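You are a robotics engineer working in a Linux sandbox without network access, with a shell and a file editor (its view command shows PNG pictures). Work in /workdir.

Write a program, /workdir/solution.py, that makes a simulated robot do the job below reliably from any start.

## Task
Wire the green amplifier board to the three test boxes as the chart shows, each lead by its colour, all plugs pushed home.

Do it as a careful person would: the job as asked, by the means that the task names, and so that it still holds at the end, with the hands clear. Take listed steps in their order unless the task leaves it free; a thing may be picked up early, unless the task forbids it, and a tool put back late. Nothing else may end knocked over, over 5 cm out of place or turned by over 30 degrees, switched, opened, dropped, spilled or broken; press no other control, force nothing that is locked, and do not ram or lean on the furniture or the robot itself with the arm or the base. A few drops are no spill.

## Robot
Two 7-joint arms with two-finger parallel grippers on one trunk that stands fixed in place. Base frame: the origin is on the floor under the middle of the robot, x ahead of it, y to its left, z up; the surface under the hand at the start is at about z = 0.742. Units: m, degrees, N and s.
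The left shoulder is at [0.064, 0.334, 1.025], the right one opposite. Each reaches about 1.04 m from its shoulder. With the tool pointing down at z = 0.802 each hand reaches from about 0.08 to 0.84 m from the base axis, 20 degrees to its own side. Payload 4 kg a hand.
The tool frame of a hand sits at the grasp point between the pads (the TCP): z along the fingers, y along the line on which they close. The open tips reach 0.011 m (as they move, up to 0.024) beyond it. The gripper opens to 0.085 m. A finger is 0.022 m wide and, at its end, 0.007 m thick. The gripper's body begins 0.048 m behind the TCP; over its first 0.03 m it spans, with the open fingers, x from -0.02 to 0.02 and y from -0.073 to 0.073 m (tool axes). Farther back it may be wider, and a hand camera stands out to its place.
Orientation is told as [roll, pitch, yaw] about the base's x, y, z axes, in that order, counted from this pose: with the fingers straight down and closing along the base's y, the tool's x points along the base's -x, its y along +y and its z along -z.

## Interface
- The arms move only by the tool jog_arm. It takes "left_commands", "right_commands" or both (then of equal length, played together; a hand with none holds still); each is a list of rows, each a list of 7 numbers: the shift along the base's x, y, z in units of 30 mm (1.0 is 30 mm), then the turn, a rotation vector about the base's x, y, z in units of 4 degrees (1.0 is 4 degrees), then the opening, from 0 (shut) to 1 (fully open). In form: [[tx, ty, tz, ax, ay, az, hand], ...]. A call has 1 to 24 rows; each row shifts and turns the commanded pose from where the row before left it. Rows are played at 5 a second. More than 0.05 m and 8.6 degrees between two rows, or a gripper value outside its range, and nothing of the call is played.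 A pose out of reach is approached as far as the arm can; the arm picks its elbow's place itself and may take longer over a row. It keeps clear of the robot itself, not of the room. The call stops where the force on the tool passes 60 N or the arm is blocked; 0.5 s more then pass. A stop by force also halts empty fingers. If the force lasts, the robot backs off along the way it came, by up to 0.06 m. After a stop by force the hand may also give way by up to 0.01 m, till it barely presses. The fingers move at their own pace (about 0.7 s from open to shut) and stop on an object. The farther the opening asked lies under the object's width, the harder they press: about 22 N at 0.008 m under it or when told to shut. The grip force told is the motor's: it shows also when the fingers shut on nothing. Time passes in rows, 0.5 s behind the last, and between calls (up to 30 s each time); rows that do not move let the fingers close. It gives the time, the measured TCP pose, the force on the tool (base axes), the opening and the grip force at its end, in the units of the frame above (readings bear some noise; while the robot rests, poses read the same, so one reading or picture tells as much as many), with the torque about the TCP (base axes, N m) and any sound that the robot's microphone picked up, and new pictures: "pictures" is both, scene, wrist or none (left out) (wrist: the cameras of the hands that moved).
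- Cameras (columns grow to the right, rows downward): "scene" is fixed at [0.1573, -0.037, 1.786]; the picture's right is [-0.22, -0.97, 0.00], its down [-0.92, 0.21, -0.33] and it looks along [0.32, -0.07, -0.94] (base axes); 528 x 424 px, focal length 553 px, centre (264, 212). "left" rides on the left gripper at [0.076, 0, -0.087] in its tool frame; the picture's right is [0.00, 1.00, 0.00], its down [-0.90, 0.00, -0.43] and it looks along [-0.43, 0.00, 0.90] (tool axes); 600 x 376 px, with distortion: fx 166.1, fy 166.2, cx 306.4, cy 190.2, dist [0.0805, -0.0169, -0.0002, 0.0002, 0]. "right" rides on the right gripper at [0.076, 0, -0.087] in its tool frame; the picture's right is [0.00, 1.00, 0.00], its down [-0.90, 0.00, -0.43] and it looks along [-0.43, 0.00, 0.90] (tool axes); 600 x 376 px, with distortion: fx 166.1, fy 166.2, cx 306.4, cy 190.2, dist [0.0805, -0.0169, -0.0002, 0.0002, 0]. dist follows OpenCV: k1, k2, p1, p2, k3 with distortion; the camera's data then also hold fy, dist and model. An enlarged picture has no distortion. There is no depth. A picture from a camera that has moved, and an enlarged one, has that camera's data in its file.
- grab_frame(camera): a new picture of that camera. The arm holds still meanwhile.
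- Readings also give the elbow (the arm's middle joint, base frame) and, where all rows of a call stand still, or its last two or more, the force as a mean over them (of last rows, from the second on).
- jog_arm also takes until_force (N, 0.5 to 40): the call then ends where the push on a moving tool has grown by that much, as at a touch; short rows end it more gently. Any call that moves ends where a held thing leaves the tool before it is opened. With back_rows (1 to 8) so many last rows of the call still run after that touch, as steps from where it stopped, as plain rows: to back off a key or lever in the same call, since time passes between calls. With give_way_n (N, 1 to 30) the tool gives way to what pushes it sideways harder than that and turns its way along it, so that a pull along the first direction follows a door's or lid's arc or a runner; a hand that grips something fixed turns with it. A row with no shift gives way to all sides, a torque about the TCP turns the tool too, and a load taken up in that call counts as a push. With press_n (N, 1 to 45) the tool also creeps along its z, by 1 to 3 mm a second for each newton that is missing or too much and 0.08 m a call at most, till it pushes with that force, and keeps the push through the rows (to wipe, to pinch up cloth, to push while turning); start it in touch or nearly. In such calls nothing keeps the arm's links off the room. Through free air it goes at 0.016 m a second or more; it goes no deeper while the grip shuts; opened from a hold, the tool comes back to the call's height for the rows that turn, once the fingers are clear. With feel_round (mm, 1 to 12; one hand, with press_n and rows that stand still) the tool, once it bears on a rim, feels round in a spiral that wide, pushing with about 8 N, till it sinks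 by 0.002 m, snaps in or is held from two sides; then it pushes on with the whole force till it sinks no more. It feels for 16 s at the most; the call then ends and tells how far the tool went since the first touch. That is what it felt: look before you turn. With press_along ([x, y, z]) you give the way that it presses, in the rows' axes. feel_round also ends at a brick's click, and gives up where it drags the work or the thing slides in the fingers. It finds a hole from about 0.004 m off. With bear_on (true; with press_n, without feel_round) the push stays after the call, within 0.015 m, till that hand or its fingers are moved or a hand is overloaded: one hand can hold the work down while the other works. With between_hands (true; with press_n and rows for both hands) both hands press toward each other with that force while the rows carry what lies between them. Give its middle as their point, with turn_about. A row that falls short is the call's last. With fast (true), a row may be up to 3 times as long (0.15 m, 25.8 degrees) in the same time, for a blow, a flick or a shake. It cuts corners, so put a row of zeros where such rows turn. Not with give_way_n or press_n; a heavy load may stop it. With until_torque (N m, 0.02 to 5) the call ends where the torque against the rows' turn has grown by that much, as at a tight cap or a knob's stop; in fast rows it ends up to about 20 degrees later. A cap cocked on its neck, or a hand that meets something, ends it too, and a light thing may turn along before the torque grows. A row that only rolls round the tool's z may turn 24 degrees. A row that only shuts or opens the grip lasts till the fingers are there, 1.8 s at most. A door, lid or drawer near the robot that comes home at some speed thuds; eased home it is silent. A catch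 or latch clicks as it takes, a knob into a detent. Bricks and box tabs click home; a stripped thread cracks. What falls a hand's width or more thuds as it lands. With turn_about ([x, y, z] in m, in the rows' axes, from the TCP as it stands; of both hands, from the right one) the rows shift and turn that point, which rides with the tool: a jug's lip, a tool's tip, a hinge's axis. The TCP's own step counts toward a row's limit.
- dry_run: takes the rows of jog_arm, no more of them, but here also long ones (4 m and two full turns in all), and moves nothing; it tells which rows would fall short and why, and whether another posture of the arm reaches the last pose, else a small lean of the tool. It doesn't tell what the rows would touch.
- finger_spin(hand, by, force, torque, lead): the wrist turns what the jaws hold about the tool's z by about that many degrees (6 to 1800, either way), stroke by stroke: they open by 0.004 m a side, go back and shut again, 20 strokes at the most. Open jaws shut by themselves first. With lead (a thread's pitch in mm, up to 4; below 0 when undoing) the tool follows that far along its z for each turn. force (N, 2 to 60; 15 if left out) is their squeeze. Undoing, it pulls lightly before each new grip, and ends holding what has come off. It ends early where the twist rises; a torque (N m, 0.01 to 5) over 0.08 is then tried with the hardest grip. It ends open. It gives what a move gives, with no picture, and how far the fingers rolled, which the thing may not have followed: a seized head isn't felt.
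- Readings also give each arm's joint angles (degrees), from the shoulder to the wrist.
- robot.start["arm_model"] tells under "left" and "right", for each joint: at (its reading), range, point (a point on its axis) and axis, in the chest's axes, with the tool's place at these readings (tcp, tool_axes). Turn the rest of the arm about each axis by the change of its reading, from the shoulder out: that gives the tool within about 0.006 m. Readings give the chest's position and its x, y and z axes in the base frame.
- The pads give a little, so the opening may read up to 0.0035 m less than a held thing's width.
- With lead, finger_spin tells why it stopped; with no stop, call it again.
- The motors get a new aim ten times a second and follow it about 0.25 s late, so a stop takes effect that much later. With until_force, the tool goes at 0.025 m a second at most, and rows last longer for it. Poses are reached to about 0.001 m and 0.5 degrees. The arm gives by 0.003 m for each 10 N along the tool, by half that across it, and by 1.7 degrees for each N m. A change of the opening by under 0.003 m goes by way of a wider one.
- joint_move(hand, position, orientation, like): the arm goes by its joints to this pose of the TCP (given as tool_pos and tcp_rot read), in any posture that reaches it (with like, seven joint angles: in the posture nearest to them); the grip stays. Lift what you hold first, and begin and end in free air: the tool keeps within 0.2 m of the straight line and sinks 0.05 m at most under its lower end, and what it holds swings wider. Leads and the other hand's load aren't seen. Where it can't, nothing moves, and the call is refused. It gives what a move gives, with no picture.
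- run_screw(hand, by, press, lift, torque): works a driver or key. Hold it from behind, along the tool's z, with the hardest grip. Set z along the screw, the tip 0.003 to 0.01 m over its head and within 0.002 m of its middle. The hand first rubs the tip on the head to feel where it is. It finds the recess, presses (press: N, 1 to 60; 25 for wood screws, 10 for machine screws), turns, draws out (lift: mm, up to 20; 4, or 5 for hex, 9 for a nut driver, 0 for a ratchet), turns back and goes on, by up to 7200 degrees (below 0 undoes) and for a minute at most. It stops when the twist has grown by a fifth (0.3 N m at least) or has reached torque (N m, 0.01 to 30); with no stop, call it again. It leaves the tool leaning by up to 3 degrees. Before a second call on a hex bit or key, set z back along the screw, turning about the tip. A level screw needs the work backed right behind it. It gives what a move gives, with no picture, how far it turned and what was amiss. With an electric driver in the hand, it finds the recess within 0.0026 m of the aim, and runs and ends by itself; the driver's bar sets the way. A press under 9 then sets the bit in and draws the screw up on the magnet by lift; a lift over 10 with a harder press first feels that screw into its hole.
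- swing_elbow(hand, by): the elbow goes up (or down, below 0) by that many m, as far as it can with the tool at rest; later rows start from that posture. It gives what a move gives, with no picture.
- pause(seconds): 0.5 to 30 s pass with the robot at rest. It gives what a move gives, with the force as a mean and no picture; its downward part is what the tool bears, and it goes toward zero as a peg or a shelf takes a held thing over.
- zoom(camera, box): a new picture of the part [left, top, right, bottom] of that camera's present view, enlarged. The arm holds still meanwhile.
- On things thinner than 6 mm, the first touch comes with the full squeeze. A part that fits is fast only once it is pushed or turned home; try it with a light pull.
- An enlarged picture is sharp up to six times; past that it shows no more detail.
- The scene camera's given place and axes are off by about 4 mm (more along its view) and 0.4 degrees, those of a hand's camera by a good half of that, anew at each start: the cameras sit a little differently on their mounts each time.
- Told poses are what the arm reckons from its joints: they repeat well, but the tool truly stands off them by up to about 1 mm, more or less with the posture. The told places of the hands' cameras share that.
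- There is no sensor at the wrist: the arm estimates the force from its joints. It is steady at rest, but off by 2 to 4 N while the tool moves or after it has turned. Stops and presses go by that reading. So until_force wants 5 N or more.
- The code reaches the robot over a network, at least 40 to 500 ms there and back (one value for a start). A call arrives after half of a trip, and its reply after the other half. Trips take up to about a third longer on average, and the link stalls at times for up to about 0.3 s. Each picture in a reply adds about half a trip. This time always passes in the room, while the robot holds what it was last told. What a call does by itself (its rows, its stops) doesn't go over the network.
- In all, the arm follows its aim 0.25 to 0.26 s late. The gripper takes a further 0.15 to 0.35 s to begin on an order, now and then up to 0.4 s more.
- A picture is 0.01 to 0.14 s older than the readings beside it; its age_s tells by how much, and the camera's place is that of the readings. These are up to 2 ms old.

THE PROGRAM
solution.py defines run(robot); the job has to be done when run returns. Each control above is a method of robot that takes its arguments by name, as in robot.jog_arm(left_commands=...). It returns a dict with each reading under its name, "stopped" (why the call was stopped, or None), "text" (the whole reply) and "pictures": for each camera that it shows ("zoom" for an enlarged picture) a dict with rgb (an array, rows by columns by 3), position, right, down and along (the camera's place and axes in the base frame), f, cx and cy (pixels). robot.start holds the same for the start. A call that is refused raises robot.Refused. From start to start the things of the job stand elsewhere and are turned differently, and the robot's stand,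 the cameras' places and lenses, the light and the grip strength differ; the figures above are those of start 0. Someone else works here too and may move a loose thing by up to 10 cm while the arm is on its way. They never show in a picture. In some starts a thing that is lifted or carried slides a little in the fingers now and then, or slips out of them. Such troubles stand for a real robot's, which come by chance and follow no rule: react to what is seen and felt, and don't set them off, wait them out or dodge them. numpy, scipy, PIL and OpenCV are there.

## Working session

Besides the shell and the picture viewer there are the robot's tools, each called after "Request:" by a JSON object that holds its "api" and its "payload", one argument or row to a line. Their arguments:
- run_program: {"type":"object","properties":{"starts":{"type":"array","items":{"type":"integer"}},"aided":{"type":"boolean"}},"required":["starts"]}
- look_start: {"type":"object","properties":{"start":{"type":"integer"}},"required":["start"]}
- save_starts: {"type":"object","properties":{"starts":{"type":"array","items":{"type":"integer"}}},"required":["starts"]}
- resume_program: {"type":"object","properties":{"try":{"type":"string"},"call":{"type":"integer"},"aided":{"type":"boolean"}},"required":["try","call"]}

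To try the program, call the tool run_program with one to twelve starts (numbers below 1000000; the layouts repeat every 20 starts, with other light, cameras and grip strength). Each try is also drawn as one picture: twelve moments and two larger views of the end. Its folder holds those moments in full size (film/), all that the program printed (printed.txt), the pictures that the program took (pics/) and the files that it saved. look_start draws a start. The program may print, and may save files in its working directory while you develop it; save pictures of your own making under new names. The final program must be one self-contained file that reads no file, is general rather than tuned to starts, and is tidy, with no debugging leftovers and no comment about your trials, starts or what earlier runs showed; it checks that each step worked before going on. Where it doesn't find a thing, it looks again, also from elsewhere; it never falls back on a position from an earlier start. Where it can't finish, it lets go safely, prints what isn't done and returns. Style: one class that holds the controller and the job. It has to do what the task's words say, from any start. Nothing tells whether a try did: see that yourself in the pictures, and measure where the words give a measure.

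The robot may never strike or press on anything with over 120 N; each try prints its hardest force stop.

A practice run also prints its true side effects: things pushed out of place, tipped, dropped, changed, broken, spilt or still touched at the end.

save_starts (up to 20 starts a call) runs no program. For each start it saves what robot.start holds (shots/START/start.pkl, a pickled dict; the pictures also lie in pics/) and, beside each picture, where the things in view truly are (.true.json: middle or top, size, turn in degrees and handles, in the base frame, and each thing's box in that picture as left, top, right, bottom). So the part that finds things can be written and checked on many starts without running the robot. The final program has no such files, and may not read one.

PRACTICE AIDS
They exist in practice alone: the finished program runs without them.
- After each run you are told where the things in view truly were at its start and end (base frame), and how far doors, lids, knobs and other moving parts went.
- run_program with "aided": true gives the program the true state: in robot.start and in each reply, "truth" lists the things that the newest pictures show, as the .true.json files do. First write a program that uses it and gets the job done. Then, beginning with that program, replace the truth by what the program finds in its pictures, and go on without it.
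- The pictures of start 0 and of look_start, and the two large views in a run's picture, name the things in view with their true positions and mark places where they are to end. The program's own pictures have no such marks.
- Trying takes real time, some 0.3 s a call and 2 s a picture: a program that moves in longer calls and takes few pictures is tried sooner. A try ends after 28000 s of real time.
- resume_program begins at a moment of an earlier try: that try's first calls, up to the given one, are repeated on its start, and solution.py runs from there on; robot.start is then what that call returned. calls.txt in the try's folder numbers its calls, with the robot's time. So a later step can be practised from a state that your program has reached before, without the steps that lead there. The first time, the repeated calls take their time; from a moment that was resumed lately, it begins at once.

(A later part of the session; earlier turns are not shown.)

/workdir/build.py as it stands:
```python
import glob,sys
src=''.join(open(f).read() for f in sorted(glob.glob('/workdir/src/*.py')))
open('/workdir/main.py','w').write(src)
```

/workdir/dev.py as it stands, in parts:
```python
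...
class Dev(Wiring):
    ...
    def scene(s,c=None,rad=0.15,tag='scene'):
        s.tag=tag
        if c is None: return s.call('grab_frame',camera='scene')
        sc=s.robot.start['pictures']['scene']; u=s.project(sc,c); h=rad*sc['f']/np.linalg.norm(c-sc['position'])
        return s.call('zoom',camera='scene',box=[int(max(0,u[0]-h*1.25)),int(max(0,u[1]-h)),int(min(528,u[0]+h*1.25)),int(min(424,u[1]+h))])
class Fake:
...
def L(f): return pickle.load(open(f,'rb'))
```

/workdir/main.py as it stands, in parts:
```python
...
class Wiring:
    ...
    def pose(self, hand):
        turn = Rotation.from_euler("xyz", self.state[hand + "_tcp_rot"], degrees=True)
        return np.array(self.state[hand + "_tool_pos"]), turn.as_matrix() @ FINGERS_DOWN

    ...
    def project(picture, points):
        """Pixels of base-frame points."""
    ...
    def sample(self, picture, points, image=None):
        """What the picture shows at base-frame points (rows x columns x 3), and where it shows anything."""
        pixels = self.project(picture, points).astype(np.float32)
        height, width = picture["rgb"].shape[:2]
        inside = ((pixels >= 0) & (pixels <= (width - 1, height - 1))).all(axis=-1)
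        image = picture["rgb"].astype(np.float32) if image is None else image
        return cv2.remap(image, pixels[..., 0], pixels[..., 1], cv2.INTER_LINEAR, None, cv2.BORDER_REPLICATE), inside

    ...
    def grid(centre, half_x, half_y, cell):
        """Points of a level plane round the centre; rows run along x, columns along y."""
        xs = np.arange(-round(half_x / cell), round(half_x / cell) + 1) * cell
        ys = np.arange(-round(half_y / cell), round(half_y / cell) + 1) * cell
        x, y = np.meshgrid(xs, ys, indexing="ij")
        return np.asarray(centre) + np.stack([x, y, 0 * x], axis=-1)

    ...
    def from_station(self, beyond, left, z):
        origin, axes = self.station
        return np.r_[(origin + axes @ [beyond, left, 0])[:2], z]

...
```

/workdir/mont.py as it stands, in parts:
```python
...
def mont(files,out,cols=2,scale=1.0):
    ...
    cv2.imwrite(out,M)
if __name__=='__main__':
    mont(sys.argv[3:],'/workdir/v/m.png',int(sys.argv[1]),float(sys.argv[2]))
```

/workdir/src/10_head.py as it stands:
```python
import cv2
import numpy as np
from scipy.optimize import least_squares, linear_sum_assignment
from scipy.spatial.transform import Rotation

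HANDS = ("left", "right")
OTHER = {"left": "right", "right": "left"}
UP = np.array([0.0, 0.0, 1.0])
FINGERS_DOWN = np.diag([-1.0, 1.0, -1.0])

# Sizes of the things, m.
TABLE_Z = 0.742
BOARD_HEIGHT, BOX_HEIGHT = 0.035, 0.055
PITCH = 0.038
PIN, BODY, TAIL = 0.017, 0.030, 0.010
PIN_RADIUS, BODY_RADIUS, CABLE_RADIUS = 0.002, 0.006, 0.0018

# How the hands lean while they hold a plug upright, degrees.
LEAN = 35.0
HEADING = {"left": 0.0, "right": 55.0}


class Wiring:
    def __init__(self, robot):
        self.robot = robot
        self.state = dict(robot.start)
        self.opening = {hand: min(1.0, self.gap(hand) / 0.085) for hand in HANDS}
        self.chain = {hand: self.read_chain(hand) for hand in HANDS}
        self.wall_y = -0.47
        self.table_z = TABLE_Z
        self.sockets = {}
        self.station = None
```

```bash
cd /workdir; cat > t_top.py <<'E'
from dev import *
import glob,mont
def load(d):
    n=int(d.split('start')[1]); w=Dev(Fake(n%20)); w.station=L(d+'/station.pk'); w.wall_y=w.station[0][1]-0.4
    return w,n,[L(f) for f in sorted(glob.glob(d+'/p*_lead*.pkl'))]
DIRS=sorted(glob.glob('runs/009_*')+glob.glob('runs/010_*'),key=lambda d:int(d.split('start')[1]))
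if __name__=='__main__':
  ims=[]
  for d in DIRS:
    w,n,P=load(d)
    pts=w.grid(w.from_station(0.0,0.02,0.7475),0.23,0.45,0.0012)
    out=np.zeros(pts.shape,np.float32); best=np.full(pts.shape[:2],-9.)
    for p in P:
        im,ins=w.sample(p,pts); s=np.where(ins,-np.linalg.norm(pts-p['position'],axis=2)+p['f']*1e-5,-9)
        m=s>best; out[m]=im[m]; best[m]=s[m]
    o=np.ascontiguousarray(out[::-1,::-1,::-1].astype(np.uint8)); cv2.putText(o,str(n),(5,25),0,1,(0,255,255),2); ims.append(o)
  mont.mont(ims[:8],'v/m1.png',2); mont.mont(ims[8:],'v/m2.png',2)
E
python3 t_top.py
```

```text
(no output)
```

View /workdir/v/m1.png

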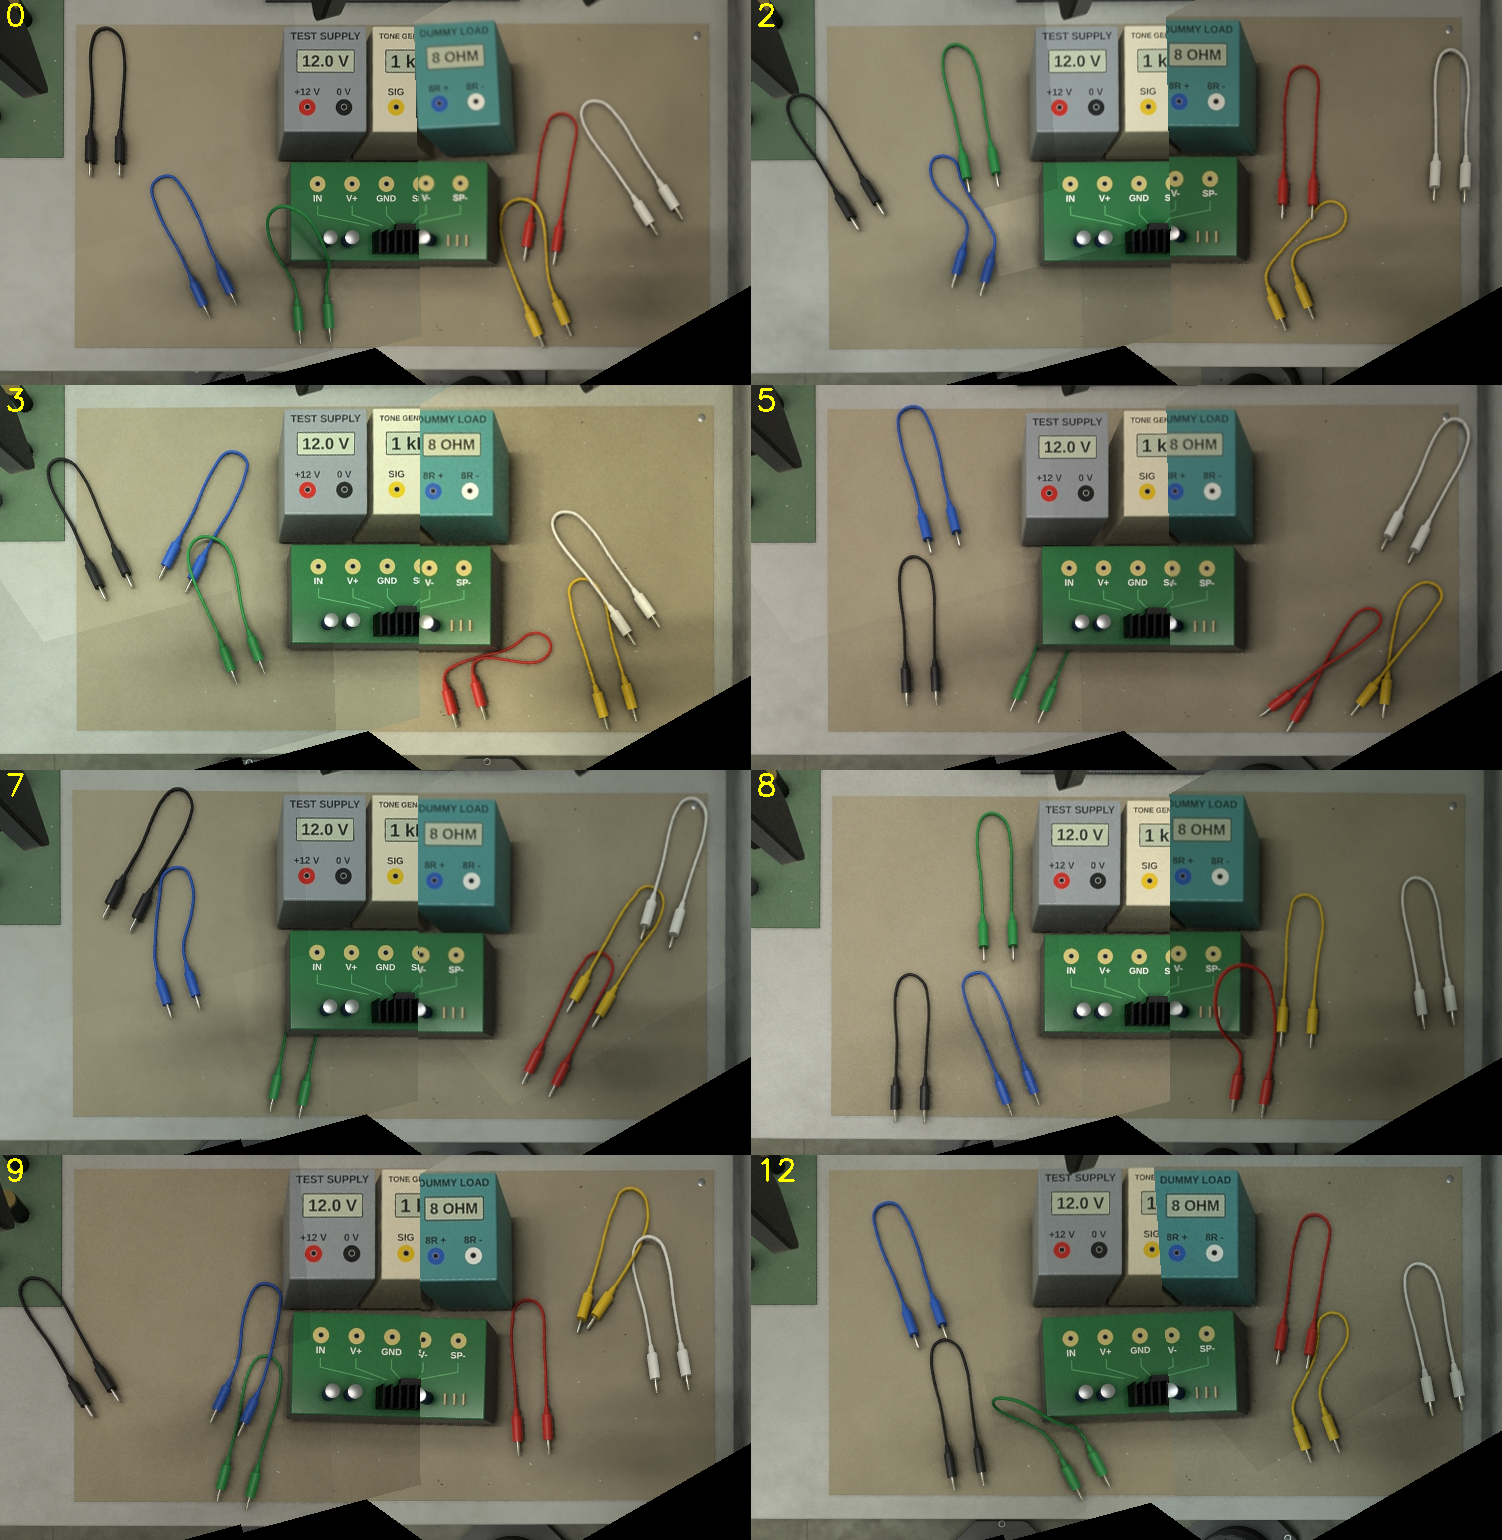

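View /workdir/v/m2.png

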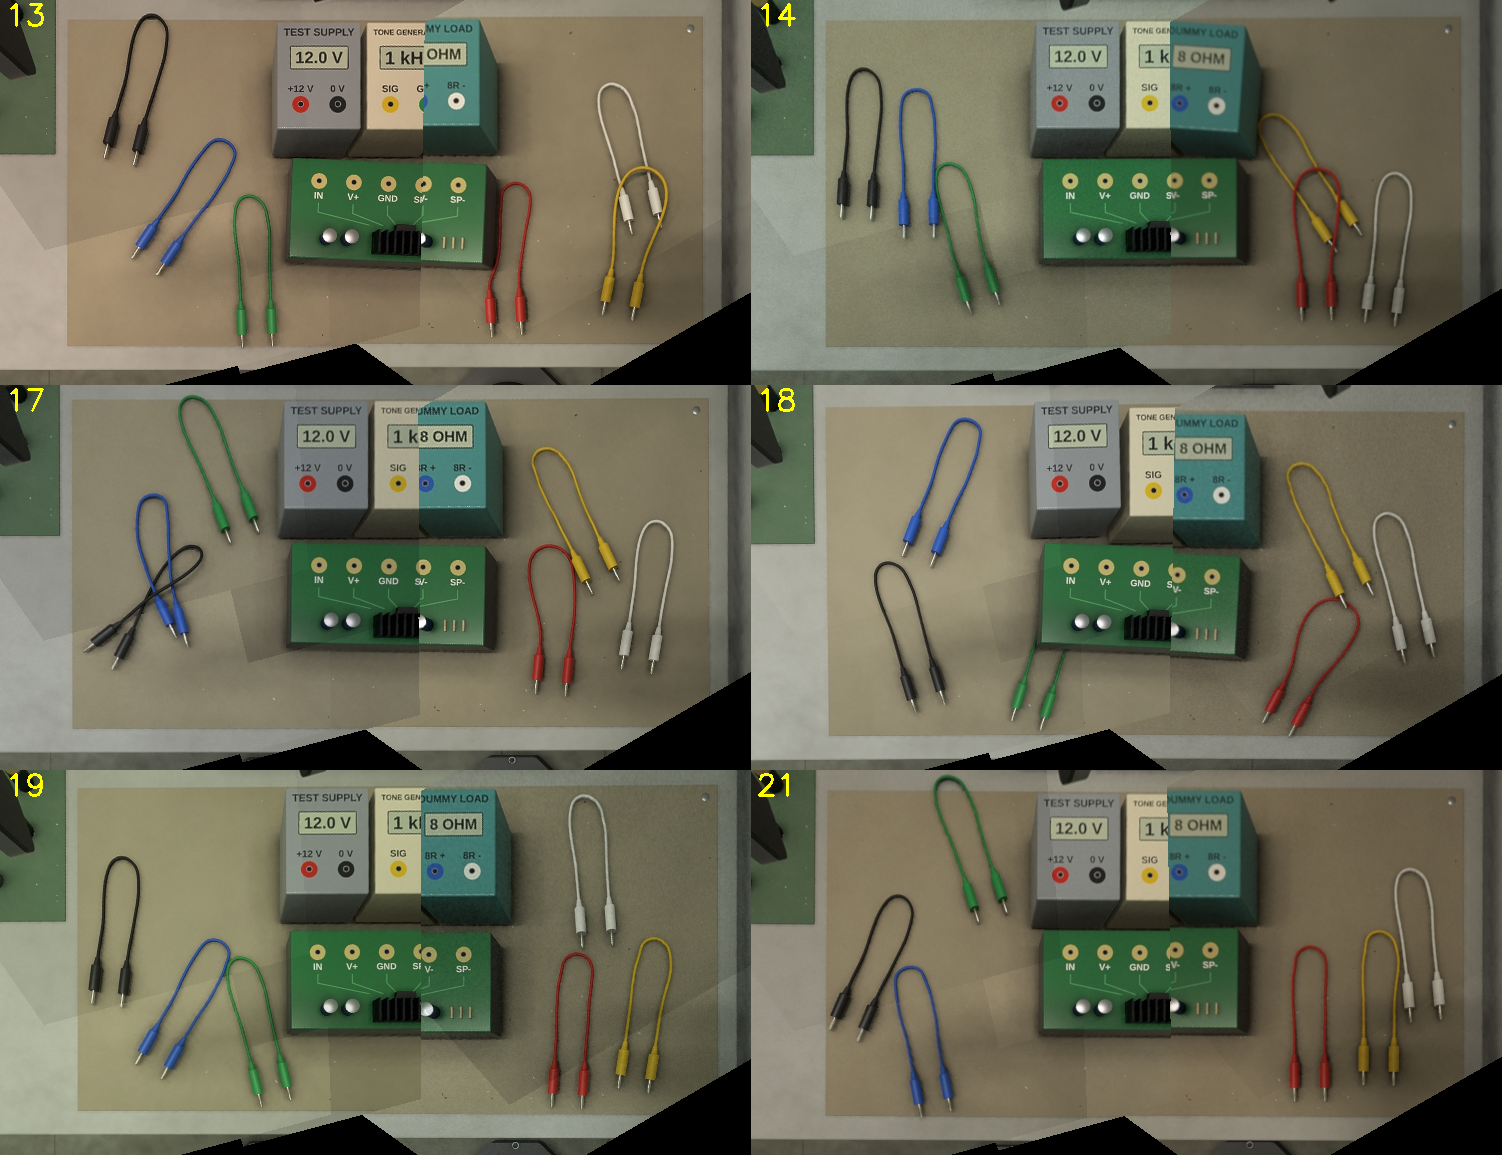

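```bash
cd /workdir; python3 - <<'E'
s=open('src/10_head.py').read()
s=s.replace('''PIN, BODY, TAIL = 0.017, 0.030, 0.010
PIN_RADIUS, BODY_RADIUS, CABLE_RADIUS = 0.002, 0.006, 0.0018
''','''PIN, BODY, TAIL = 0.017, 0.030, 0.010
PIN_RADIUS, BODY_RADIUS, TAIL_RADIUS, CABLE_RADIUS = 0.002, 0.006, 0.004, 0.0018
COLOURS = ("red", "yellow", "black", "green", "blue", "white")
''').replace("from scipy.optimize","from collections import namedtuple\n\nimport cv2\nimport numpy as np\nfrom scipy.optimize").replace("import cv2\nimport numpy as np\nfrom collections","from collections")
s=s.replace('''

class Wiring:''','''
# A plug as it is seen: how well it fits, the middle of its body, and its axis from the pin to the cable.
Plug = namedtuple("Plug", "score middle way")


class Wiring:''')
s=s.replace("        self.station = None\n","        self.station = None\n        self.random = np.random.default_rng(0)\n")
open('src/10_head.py','w').write(s)
E
cat > src/50_plugs.py <<'E'
    # ------------------------------------------------------------------ finding plugs

    @staticmethod
    def unit(vectors):
        return vectors / np.linalg.norm(vectors, axis=-1, keepdims=True)

    @staticmethod
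    def likeness(picture, colour):
        """For each pixel, from 0 to 1, how well it suits a lead of this colour."""
        image = np.log(cv2.GaussianBlur(picture["rgb"].astype(np.float32), (0, 0), 1.0) + 6)
        red, green, blue = image.transpose(2, 0, 1)
        brightest, darkest = image.max(axis=2), image.min(axis=2)
        light = brightest - np.percentile(brightest, 85)
        tint = brightest - darkest
        margin = {"red": (red - np.maximum(green, blue) - 0.45) / 0.25,
                  "yellow": (np.minimum(red, green) - blue - 0.45) / 0.3,
                  "green": (green - np.maximum(red, blue) - 0.18) / 0.17,
                  "blue": (blue - np.maximum(red, green) - 0.22) / 0.18,
                  "black": np.minimum((-light - 0.55) / 0.3, (0.55 - tint) / 0.2),
                  "white": np.minimum((light + 0.9) / 0.3, (0.3 - tint) / 0.1)}[colour]
        return np.clip(margin, 0, 1)

    @staticmethod
    def gradients(image, blur):
        """Products xx, xy and yy of the colour gradient, scaled so that they don't depend on the blur."""
        smooth = cv2.GaussianBlur(np.sqrt(image.astype(np.float32)), (0, 0), blur)
        gx, gy = (cv2.Sobel(smooth, cv2.CV_32F, *order, scale=blur / 8) for order in ((1, 0), (0, 1)))
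        return np.dstack([(gx * gx).sum(axis=2), (gx * gy).sum(axis=2), (gy * gy).sum(axis=2)])

    @staticmethod
    def outline(gripped=False):
        """Short strokes on a plug's outline, as (along the axis, to the side, toward the eye) from its middle."""
        front, back = -BODY / 2, BODY / 2
        around = np.radians(np.linspace(-65, 65, 9))
        lines = [np.c_[np.full(9, end), BODY_RADIUS * np.sin(around), BODY_RADIUS * np.cos(around)]
                 for end in (front, back)]
        lines.append(np.array([[front - PIN, -0.0005, 0.0005], [front - PIN, 0.0005, 0.0005]]))
        for side in (-1, 1):
            lines += [np.linspace((start, side * start_radius, 0), (end, side * end_radius, 0), count)
                      for start, start_radius, end, end_radius, count in (
                          (front - PIN + 0.0003, 0.001, front - PIN + 0.002, PIN_RADIUS, 2),
                          (front - PIN + 0.003, PIN_RADIUS, front - 0.005, PIN_RADIUS, 5),
                          (front + 0.001, BODY_RADIUS, front + 0.007 if gripped else back - 0.001, BODY_RADIUS, 12),
                          (back + 0.003, TAIL_RADIUS - 0.0006, back + TAIL, CABLE_RADIUS + 0.0002, 5),
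                          (back + TAIL, CABLE_RADIUS, back + TAIL + 0.006, CABLE_RADIUS, 3))]
        return np.concatenate([np.stack([line[:-1], line[1:]], axis=1) for line in lines])

    def plug_scores(self, picture, gradients, likeness, strokes, middles, ways, faint):
        """How well plugs at these poses fit a picture; edges count fully when they are well above `faint`."""
        side = self.unit(np.cross(ways, picture["position"] - middles))
        frames = np.stack([ways, side, np.cross(side, ways)], axis=1)
        ends = middles[:, None, None] + strokes @ frames[:, None]
        dx, dy = self.unit(np.diff(self.project(picture, ends), axis=2)[:, :, 0] + 1e-9).transpose(2, 0, 1)
        products, inside = self.sample(picture, ends.mean(axis=2), gradients)
        xx, xy, yy = products.transpose(2, 0, 1)
        across = np.sqrt(np.maximum(xx * dy * dy - 2 * xy * dx * dy + yy * dx * dx, 0))
        along = np.sqrt(np.maximum(xx * dx * dx + 2 * xy * dx * dy + yy * dy * dy, 0))
        shape = (inside * (across - along) / (across + along + faint)).mean(axis=1)
        skin = np.array([[s, y, 0.005] for s in np.linspace(-0.012, 0.012, 5) for y in (-0.003, 0, 0.003)])
        return shape * self.sample(picture, middles[:, None] + skin @ frames, likeness)[0].mean(axis=1)

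    def fit_plug(self, pictures, colour, guess, shift, turn, gripped=False):
        """The pose near the guess that best fits all pictures. The rows of `shift` and `turn` span its leeway."""
        strokes = self.outline(gripped)
        likeness = [self.likeness(picture, colour) for picture in pictures]
        scales = [picture["f"] / np.linalg.norm(guess.middle - picture["position"]) for picture in pictures]
        leeway = np.block([[np.array(shift), np.zeros((len(shift), 3))], [np.zeros((len(turn), 3)), np.array(turn)]])
        mean, spread = np.zeros(len(leeway)), np.eye(len(leeway))

        def rate(steps, faint):
            poses = np.r_[guess.middle, guess.way] + steps @ leeway
            middles, ways = poses[:, :3], self.unit(poses[:, 3:])
            scores = np.mean([self.plug_scores(*view, strokes, middles, ways, faint)
                              for view in zip(pictures, gradients, likeness)], axis=0)
            return scores, middles, ways

        for blur, faint, rounds in ((0.0009, 0.6, 7), (0.0002, 1.5, 12)):
            gradients = [self.gradients(picture["rgb"], max(1.0, blur * scale)) for picture, scale in zip(pictures, scales)]
            for _ in range(rounds):
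                steps = self.random.multivariate_normal(mean, spread, 300)
                best = steps[np.argsort(0.001 * (steps ** 2).sum(axis=1) - rate(steps, faint)[0])[:30]]
                spread = 0.25 * spread + 0.75 * (best - mean).T @ (best - mean) / len(best)
                mean = best.mean(axis=0)
            spread = 2 * spread
        return Plug(*(values[0] for values in rate(mean[None], 0.25)))

    def scan_plugs(self, picture, colour, points, turns, count):
        """Rough poses of plugs that lie in a plane, given as a 1 mm grid, turned from its first axis by `turns`."""
        flat, inside = self.sample(picture, points)
        likeness = self.sample(picture, points, self.likeness(picture, colour))[0] * inside
        if likeness.sum() < 100:
            return []
        xx, xy, yy = self.gradients(flat, 1.0).transpose(2, 0, 1)
        edges = [cv2.GaussianBlur(part * inside / (xx + yy + 0.1), (0, 0), 0.6) for part in (yy - xx, 2 * xy)]
        strokes = self.outline()[..., :2] * 1000
        body = np.array([[s, y] for s in range(-12, 13) for y in range(-4, 5)])
        scores = []
        for turn in turns:
            rotation = np.array([[np.cos(turn), np.sin(turn)], [-np.sin(turn), np.cos(turn)]])
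            steps = np.diff(strokes @ rotation, axis=1)[:, 0]
            angles = 2 * np.arctan2(steps[:, 1], steps[:, 0])
            kernels = np.zeros((3, 71, 71), np.float32)
            for kernel, places, weights in zip(kernels, (strokes.mean(axis=1),) * 2 + (body,),
                                               (-np.cos(angles), -np.sin(angles), 1.0)):
                np.add.at(kernel, tuple(np.round(places @ rotation + 35).astype(int).T), weights / len(places))
            first, second, skin = (cv2.filter2D(image, -1, kernel) for image, kernel in zip(edges + [likeness], kernels))
            scores.append((first + second) * skin)
        score, best_turn = np.max(scores, axis=0), np.array(turns)[np.argmax(scores, axis=0)]
        peaks = np.argwhere((score == cv2.dilate(score, np.ones((11, 11)))) & (score > 0.12))
        axes = self.unit(np.array([points[1, 0] - points[0, 0], points[0, 1] - points[0, 0]]))
        plugs = [Plug(score[i, j], points[i, j], [np.cos(best_turn[i, j]), np.sin(best_turn[i, j])] @ axes) for i, j in peaks]
        return sorted(plugs, key=lambda plug: -plug.score)[:count]

    def lying_plugs(self, picture, colour, centre, reach):
        """The plugs of a colour that lie level within `reach` (x, y) of the centre, at about its height."""
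        points = self.grid(centre, reach[0] + 0.03, reach[1] + 0.03, 0.001)
        plugs = []
        for guess in self.scan_plugs(picture, colour, points, np.radians(np.arange(0, 360, 7.5)), 4):
            plugs.append(self.fit_plug([picture], colour, guess, np.eye(3)[:2] * 0.002, [np.cross(UP, guess.way) * 0.08]))
        return sorted(plugs, key=lambda plug: -plug.score)

E
python3 build.py
cat > t_lie.py <<'E'
from t_top import *
import json
def draw(w,p,pl,im=None,c=(0,255,255),gripped=False):
    if im is None: im=np.ascontiguousarray(p['rgb'][...,::-1])
    side=w.unit(np.cross(pl.way,p['position']-pl.middle)); F=np.stack([pl.way,side,np.cross(side,pl.way)])
    for a,b in w.project(p,pl.middle+w.outline(gripped)@F): cv2.line(im,tuple((a*16).astype(int)),tuple((b*16).astype(int)),c,1,cv2.LINE_AA,4)
    return im
def truth(n):
    T={}
    for f in glob.glob(f'shots/{n%20}/pics/*.true.json'):
        for t in json.load(open(f))['things']:
            if t['name'].endswith('plug'): T[tuple(t['centre'])]=t
    return list(T.values())
if __name__=='__main__':
  for d in DIRS[int(sys.argv[1])::int(sys.argv[2])]:
    w,n,P=load(d); T=truth(n); t0=time.time(); out=[]
    for col in COLOURS:
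        good=[];bad=[]
        for p,(b,l) in zip(P,[(-.11,.3),(-.11,0),(.13,.3),(.13,0),(-.11,-.26),(.13,-.26)]):
            for pl in w.lying_plugs(p,col,w.from_station(b,l,0.7475),(0.13,0.17)):
                e=min([np.linalg.norm((pl.middle-0.0035*pl.way-t['centre'])[:2]) for t in T if t['name']==col+' plug']+[9])
                if col=='white': (good if pl.score>0.4 else bad).append(f'{pl.score:.2f}')
                elif e<0.008: good.append(f'{pl.score:.2f}'+('' if pl.way[0]>0 else 'REV')+(f'e{e*1000:.0f}' if e>0.005 else ''))
                else: bad.append(f'{pl.score:.2f}')
        out.append(f"{col[:3]} {' '.join(good)} /{max(bad+['0'])}")
    print(n,f'{time.time()-t0:.0f}s',' | '.join(out),flush=True)
E
export OMP_NUM_THREADS=1; (python3 t_lie.py 0 2 > v/a.txt &  python3 t_lie.py 1 2 > v/b.txt; wait); cat v/a.txt v/b.txt
```

```text
0 52s red 0.53 0.46 0.46 0.46 /0.20 | yel 0.54 0.52 /0.20 | bla 0.28 0.15e8 0.54e6 0.51e5 /0.39 | gre 0.47 0.47 0.47 0.32e6 /0.26 | blu 0.48 0.46 0.46 /0 | whi 0.60 0.60 0.62 0.62 0.62 /0.36
3 50s red 0.39e6 0.38 0.46 0.44 /0.19 | yel 0.59 0.58 0.58 /0.21 | bla 0.54 0.54 0.59 0.57 /0.39 | gre 0.44 0.42 0.43 /0.36 | blu 0.42 0.33 0.47 0.36 /0.14 | whi 0.64 0.62 0.66 /0.38
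7 49s red 0.42 0.49 0.49 /0.11 | yel 0.56 0.54 0.56 0.55 /0.20 | bla 0.48 0.46 /0.38 | gre 0.48 0.47 0.46 0.44 /0.25 | blu 0.53 0.53 0.31 0.27e7 /0.24 | whi 0.50 0.63 0.62 /0.39
9 50s red 0.50 0.48 /0.48 | yel 0.46REVe7 0.57 0.57 /0.21 | bla 0.56 0.54 /0.36 | gre 0.48 0.46 0.46 /0.34 | blu 0.49 0.49 0.48 0.48 /0 | whi 0.66 0.65 0.66 0.65 /0.36
13 55s red 0.48 0.48 /0.21 | yel 0.58 0.57 /0.21 | bla 0.30 0.53 0.50 /0.42 | gre 0.52 0.51 0.49 0.49 0.48 /0.27 | blu 0.51 0.50 /0 | whi 0.58 0.55 0.61 0.55 /0.31
17 49s red 0.44 0.51 0.49 /0.30 | yel 0.57 0.57 0.57 0.60 0.58 0.58 /0.25 | bla 0.54 0.49 /0.39 | gre 0.57 0.57 0.57 /0.27 | blu 0.48 0.43 /0.29 | whi 0.67 0.64 /0.39
19 47s red 0.50e5 0.48e5 /0.16 | yel 0.58e6 0.57e6 /0.18 | bla 0.49 0.48 0.49 0.49 0.47 /0.39 | gre 0.48 0.47 0.47 0.46 /0.26 | blu 0.52 0.50 /0 | whi 0.52 0.51 0.64 0.63 /0.40
2 50s red 0.49 0.46 0.46 0.32 0.47e6 0.46e6 0.50e6 0.47e6 /0.13 | yel 0.54e7 0.53e6 /0.28 | bla 0.54 0.54 0.59 0.59 /0.37 | gre 0.54 0.53 0.50 0.50 0.51 0.51 0.56 0.55 0.57 /0.28 | blu 0.49 0.49 0.48 /0 | whi 0.64 0.64 0.65 0.65 /0.35
5 45s red 0.49 0.46 /0.17 | yel 0.59 0.54 /0.25 | bla 0.50e6 0.49e5 /0.38 | gre 0.46 0.43 0.46 0.44e5 /0.25 | blu 0.59 0.58 /0 | whi 0.60 0.63 0.61 /0.34
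8 49s red 0.49 0.47 /0.22 | yel 0.54e8 0.20e7 0.52 0.52 /0.24 | bla 0.50e6 0.49e6 /0.38 | gre 0.52 0.52 0.52 0.50 0.50 0.48 0.54 0.53 0.54 0.54 /0.25 | blu 0.49 0.48 0.48 0.47 /0.12 | whi 0.64 0.62 /0.37
12 52s red 0.51 0.49 0.42 0.47 0.46 0.49 0.49 /0.42 | yel 0.58 0.57 0.60 0.57 /0.29 | bla 0.55 0.53 /0.35 | gre 0.47 0.46 /0.24 | blu 0.47 0.08REV 0.59 0.57 /0 | whi 0.64 0.64 /0.32
14 57s red 0.27e5 0.45 0.44 /0.19 | yel 0.46 0.43 0.42REVe6 0.30e8 /0.18 | bla 0.50 0.49 0.49 0.49 /0.39 | gre 0.42 0.40 0.38 0.32 /0.24 | blu 0.49 0.49 0.42 0.32 /0 | whi 0.62 0.61 /0.35
18 49s red 0.48 0.47 /0.12 | yel 0.54 0.53 0.56 0.54 /0.11 | bla 0.53 0.51 /0.36 | gre 0.49 0.49 0.48 0.50 0.49 /0.26 | blu 0.47 0.43 0.42 0.53 0.52 /0 | whi 0.61 0.60 /0.38
21 49s red 0.49 0.48 /0.20 | yel 0.56 0.53 /0.17 | bla 0.50 0.46 /0.37 | gre 0.58 0.56 0.55 /0.25 | blu 0.47 0.47 /0 | whi 0.63 0.62 /0.35
```

```bash
cd /workdir; cat > t_dim.py <<'E'
from t_lie import *
w=Dev(Fake(1)); D='runs/007_start1/'
ims=[]
def up(p,k=2):
    q=dict(p); q['rgb']=cv2.resize(p['rgb'],None,fx=k,fy=k,interpolation=cv2.INTER_CUBIC); q['f']=p['f']*k; q['cx']=p['cx']*k+(k-1)/2; q['cy']=p['cy']*k+(k-1)/2; return q
for names,h in((('p002_dang','p004_in'),'right'),(('p006_held',),'right'),(('p020_above',),'right'),(('p030_above',),'left')):
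    P=[L(D+n+'.pkl') for n in names]; st=P[-1]['state']; w.state.update(st); tcp,R=w.pose(h)
    g=Plug(0,tcp+R[:,2]*0.012-UP*0.008,UP); gr=len(names)==1
    t0=time.time(); pl=w.fit_plug(P,'blue',g,np.eye(3)*0.003,np.eye(3)[:2]*0.06,gr); print(names,pl,pl.middle-g.middle,time.time()-t0,[t['centre'] for t in st.get('truth',[]) if t['name']=='blue plug'])
    for p in P:
        q=up(p); im=draw(w,q,pl,gripped=gr); u=int(w.project(q,pl.middle)[0]); ims.append(im[:,u-150:u+150])
mont.mont(ims,'v/m.png',5)
E
python3 t_dim.py
```

```text
('p002_dang', 'p004_in') Plug(score=np.float64(0.6401527597548291), middle=array([0.5118, 0.1668, 0.8688]), way=array([0.034 , 0.0366, 0.9988])) [-0.0006  0.003  -0.0008] 0.37751269340515137 [[0.441, 0.151, 1.147], [0.512, 0.164, 0.867]]
('p006_held',) Plug(score=np.float64(0.6903372874091783), middle=array([0.5139, 0.1682, 0.8677]), way=array([0.0494, 0.1061, 0.9931])) [ 0.0017  0.0045 -0.0021] 0.2025754451751709 [[0.441, 0.151, 1.147], [0.513, 0.163, 0.867]]
('p020_above',) Plug(score=np.float64(0.5634488583582609), middle=array([ 0.6734, -0.185 ,  0.8331]), way=array([0.0579, 0.089 , 0.9943])) [ 0.0026  0.0055 -0.0029] 0.2059192657470703 [[0.63, -0.011, 0.895], [0.671, -0.191, 0.833]]
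('p030_above',) Plug(score=np.float64(0.39153857401418746), middle=array([ 0.6077, -0.1361,  0.8187]), way=array([ 0.0207, -0.0097,  0.9997])) [ 0.0069  0.0022 -0.0007] 0.21218132972717285 [[0.602, -0.138, 0.815], [0.67, -0.193, 0.813]]
```

View /workdir/v/m.png

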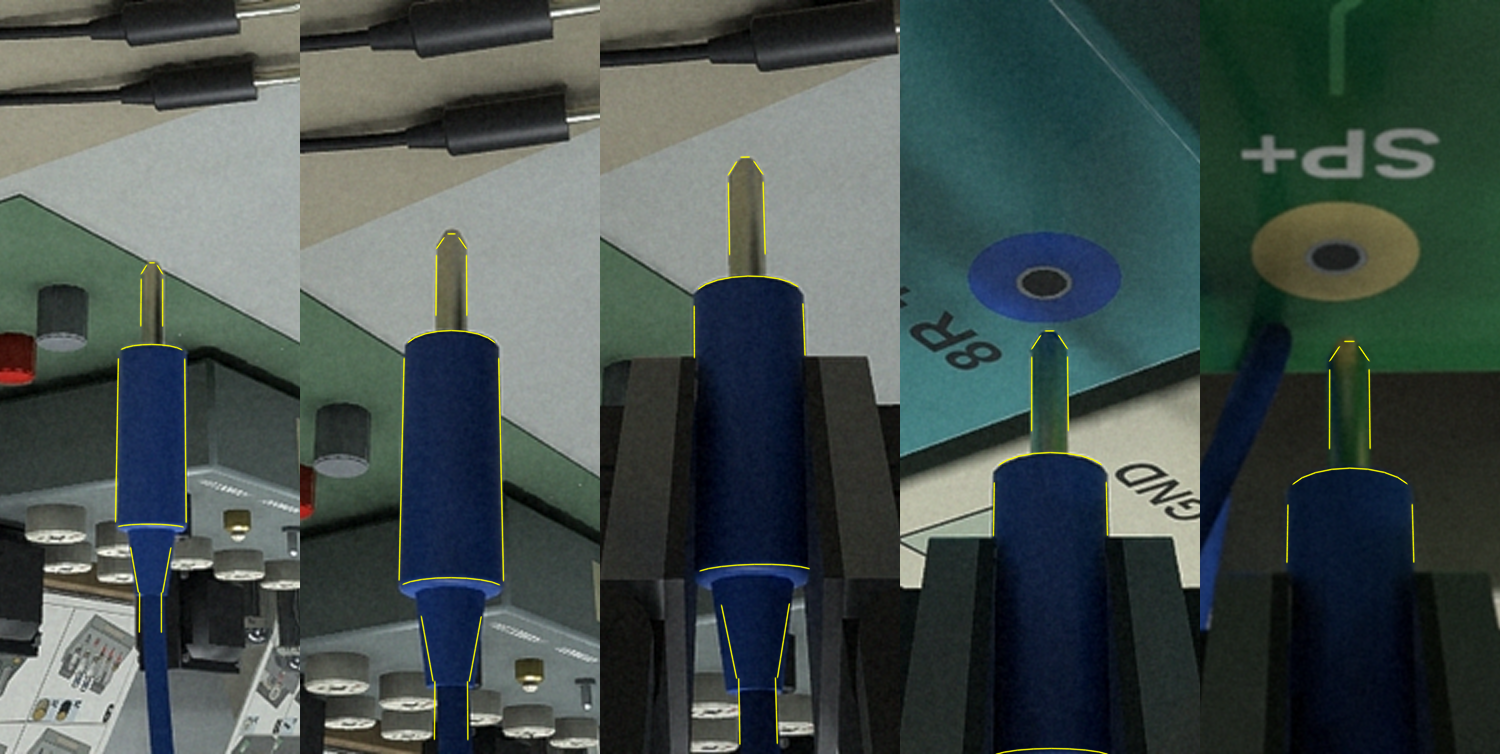

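```bash
cd /workdir; cat > t_dim2.py <<'E'
from t_lie import *
import main
w=Dev(Fake(1)); D='runs/007_start1/'
def profile(P,pl,col):
    # rectified side view, for measuring by hand
    out=[]
    for p in P:
        side=w.unit(np.cross(pl.way,p['position']-pl.middle))
        s=np.arange(-0.036,0.034,0.0001); y=np.arange(-0.009,0.009,0.0001)
        im=w.sample(p,pl.middle+s[None,:,None]*pl.way+y[:,None,None]*side)[0]
        im=np.ascontiguousarray(np.clip(im*1.7,0,255).astype(np.uint8)[...,::-1]); im=cv2.resize(im,None,fx=2,fy=2,interpolation=cv2.INTER_CUBIC)
        for k in range(0,70,1): cv2.line(im,(k*20,0),(k*20,6 if (k-36)%5 else 16),(0,255,255),1)
        for k in (2,4,6): 
            for sg in(-1,1):
                for x in range(0,1400,20): cv2.line(im,(x,180+sg*k*20),(x+2,180+sg*k*20),(0,255,255),1)
        out.append(im)
    return out
ims=[]
for names,h in((('p002_dang','p004_in'),'right'),(('p011_dang','p013_in'),'left')):
    P=[L(D+n+'.pkl') for n in names]; st=P[-1]['state']; w.state.update(st); tcp,R=w.pose(h)
    g=Plug(0,tcp+R[:,2]*0.012-UP*0.008,UP)
    pl=w.fit_plug(P,'blue',g,np.eye(3)*0.003,np.eye(3)[:2]*0.1); print(pl, [np.degrees(np.arccos(w.unit(p['position']-pl.middle)@pl.way)) for p in P])
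    ims+=profile(P,pl,'blue')
mont.mont(ims,'v/m.png',1)
E
python3 t_dim2.py
```

```text
Plug(score=np.float64(0.6397695713254163), middle=array([0.5118, 0.1668, 0.8688]), way=array([0.0341, 0.0366, 0.9988])) [np.float64(79.45198413850513), np.float64(71.53421880585667)]
Plug(score=np.float64(0.6326025257820491), middle=array([ 0.5039, -0.0475,  0.9055]), way=array([ 0.0522, -0.1938,  0.9797])) [np.float64(80.74323680750648), np.float64(73.74545351827724)]
```

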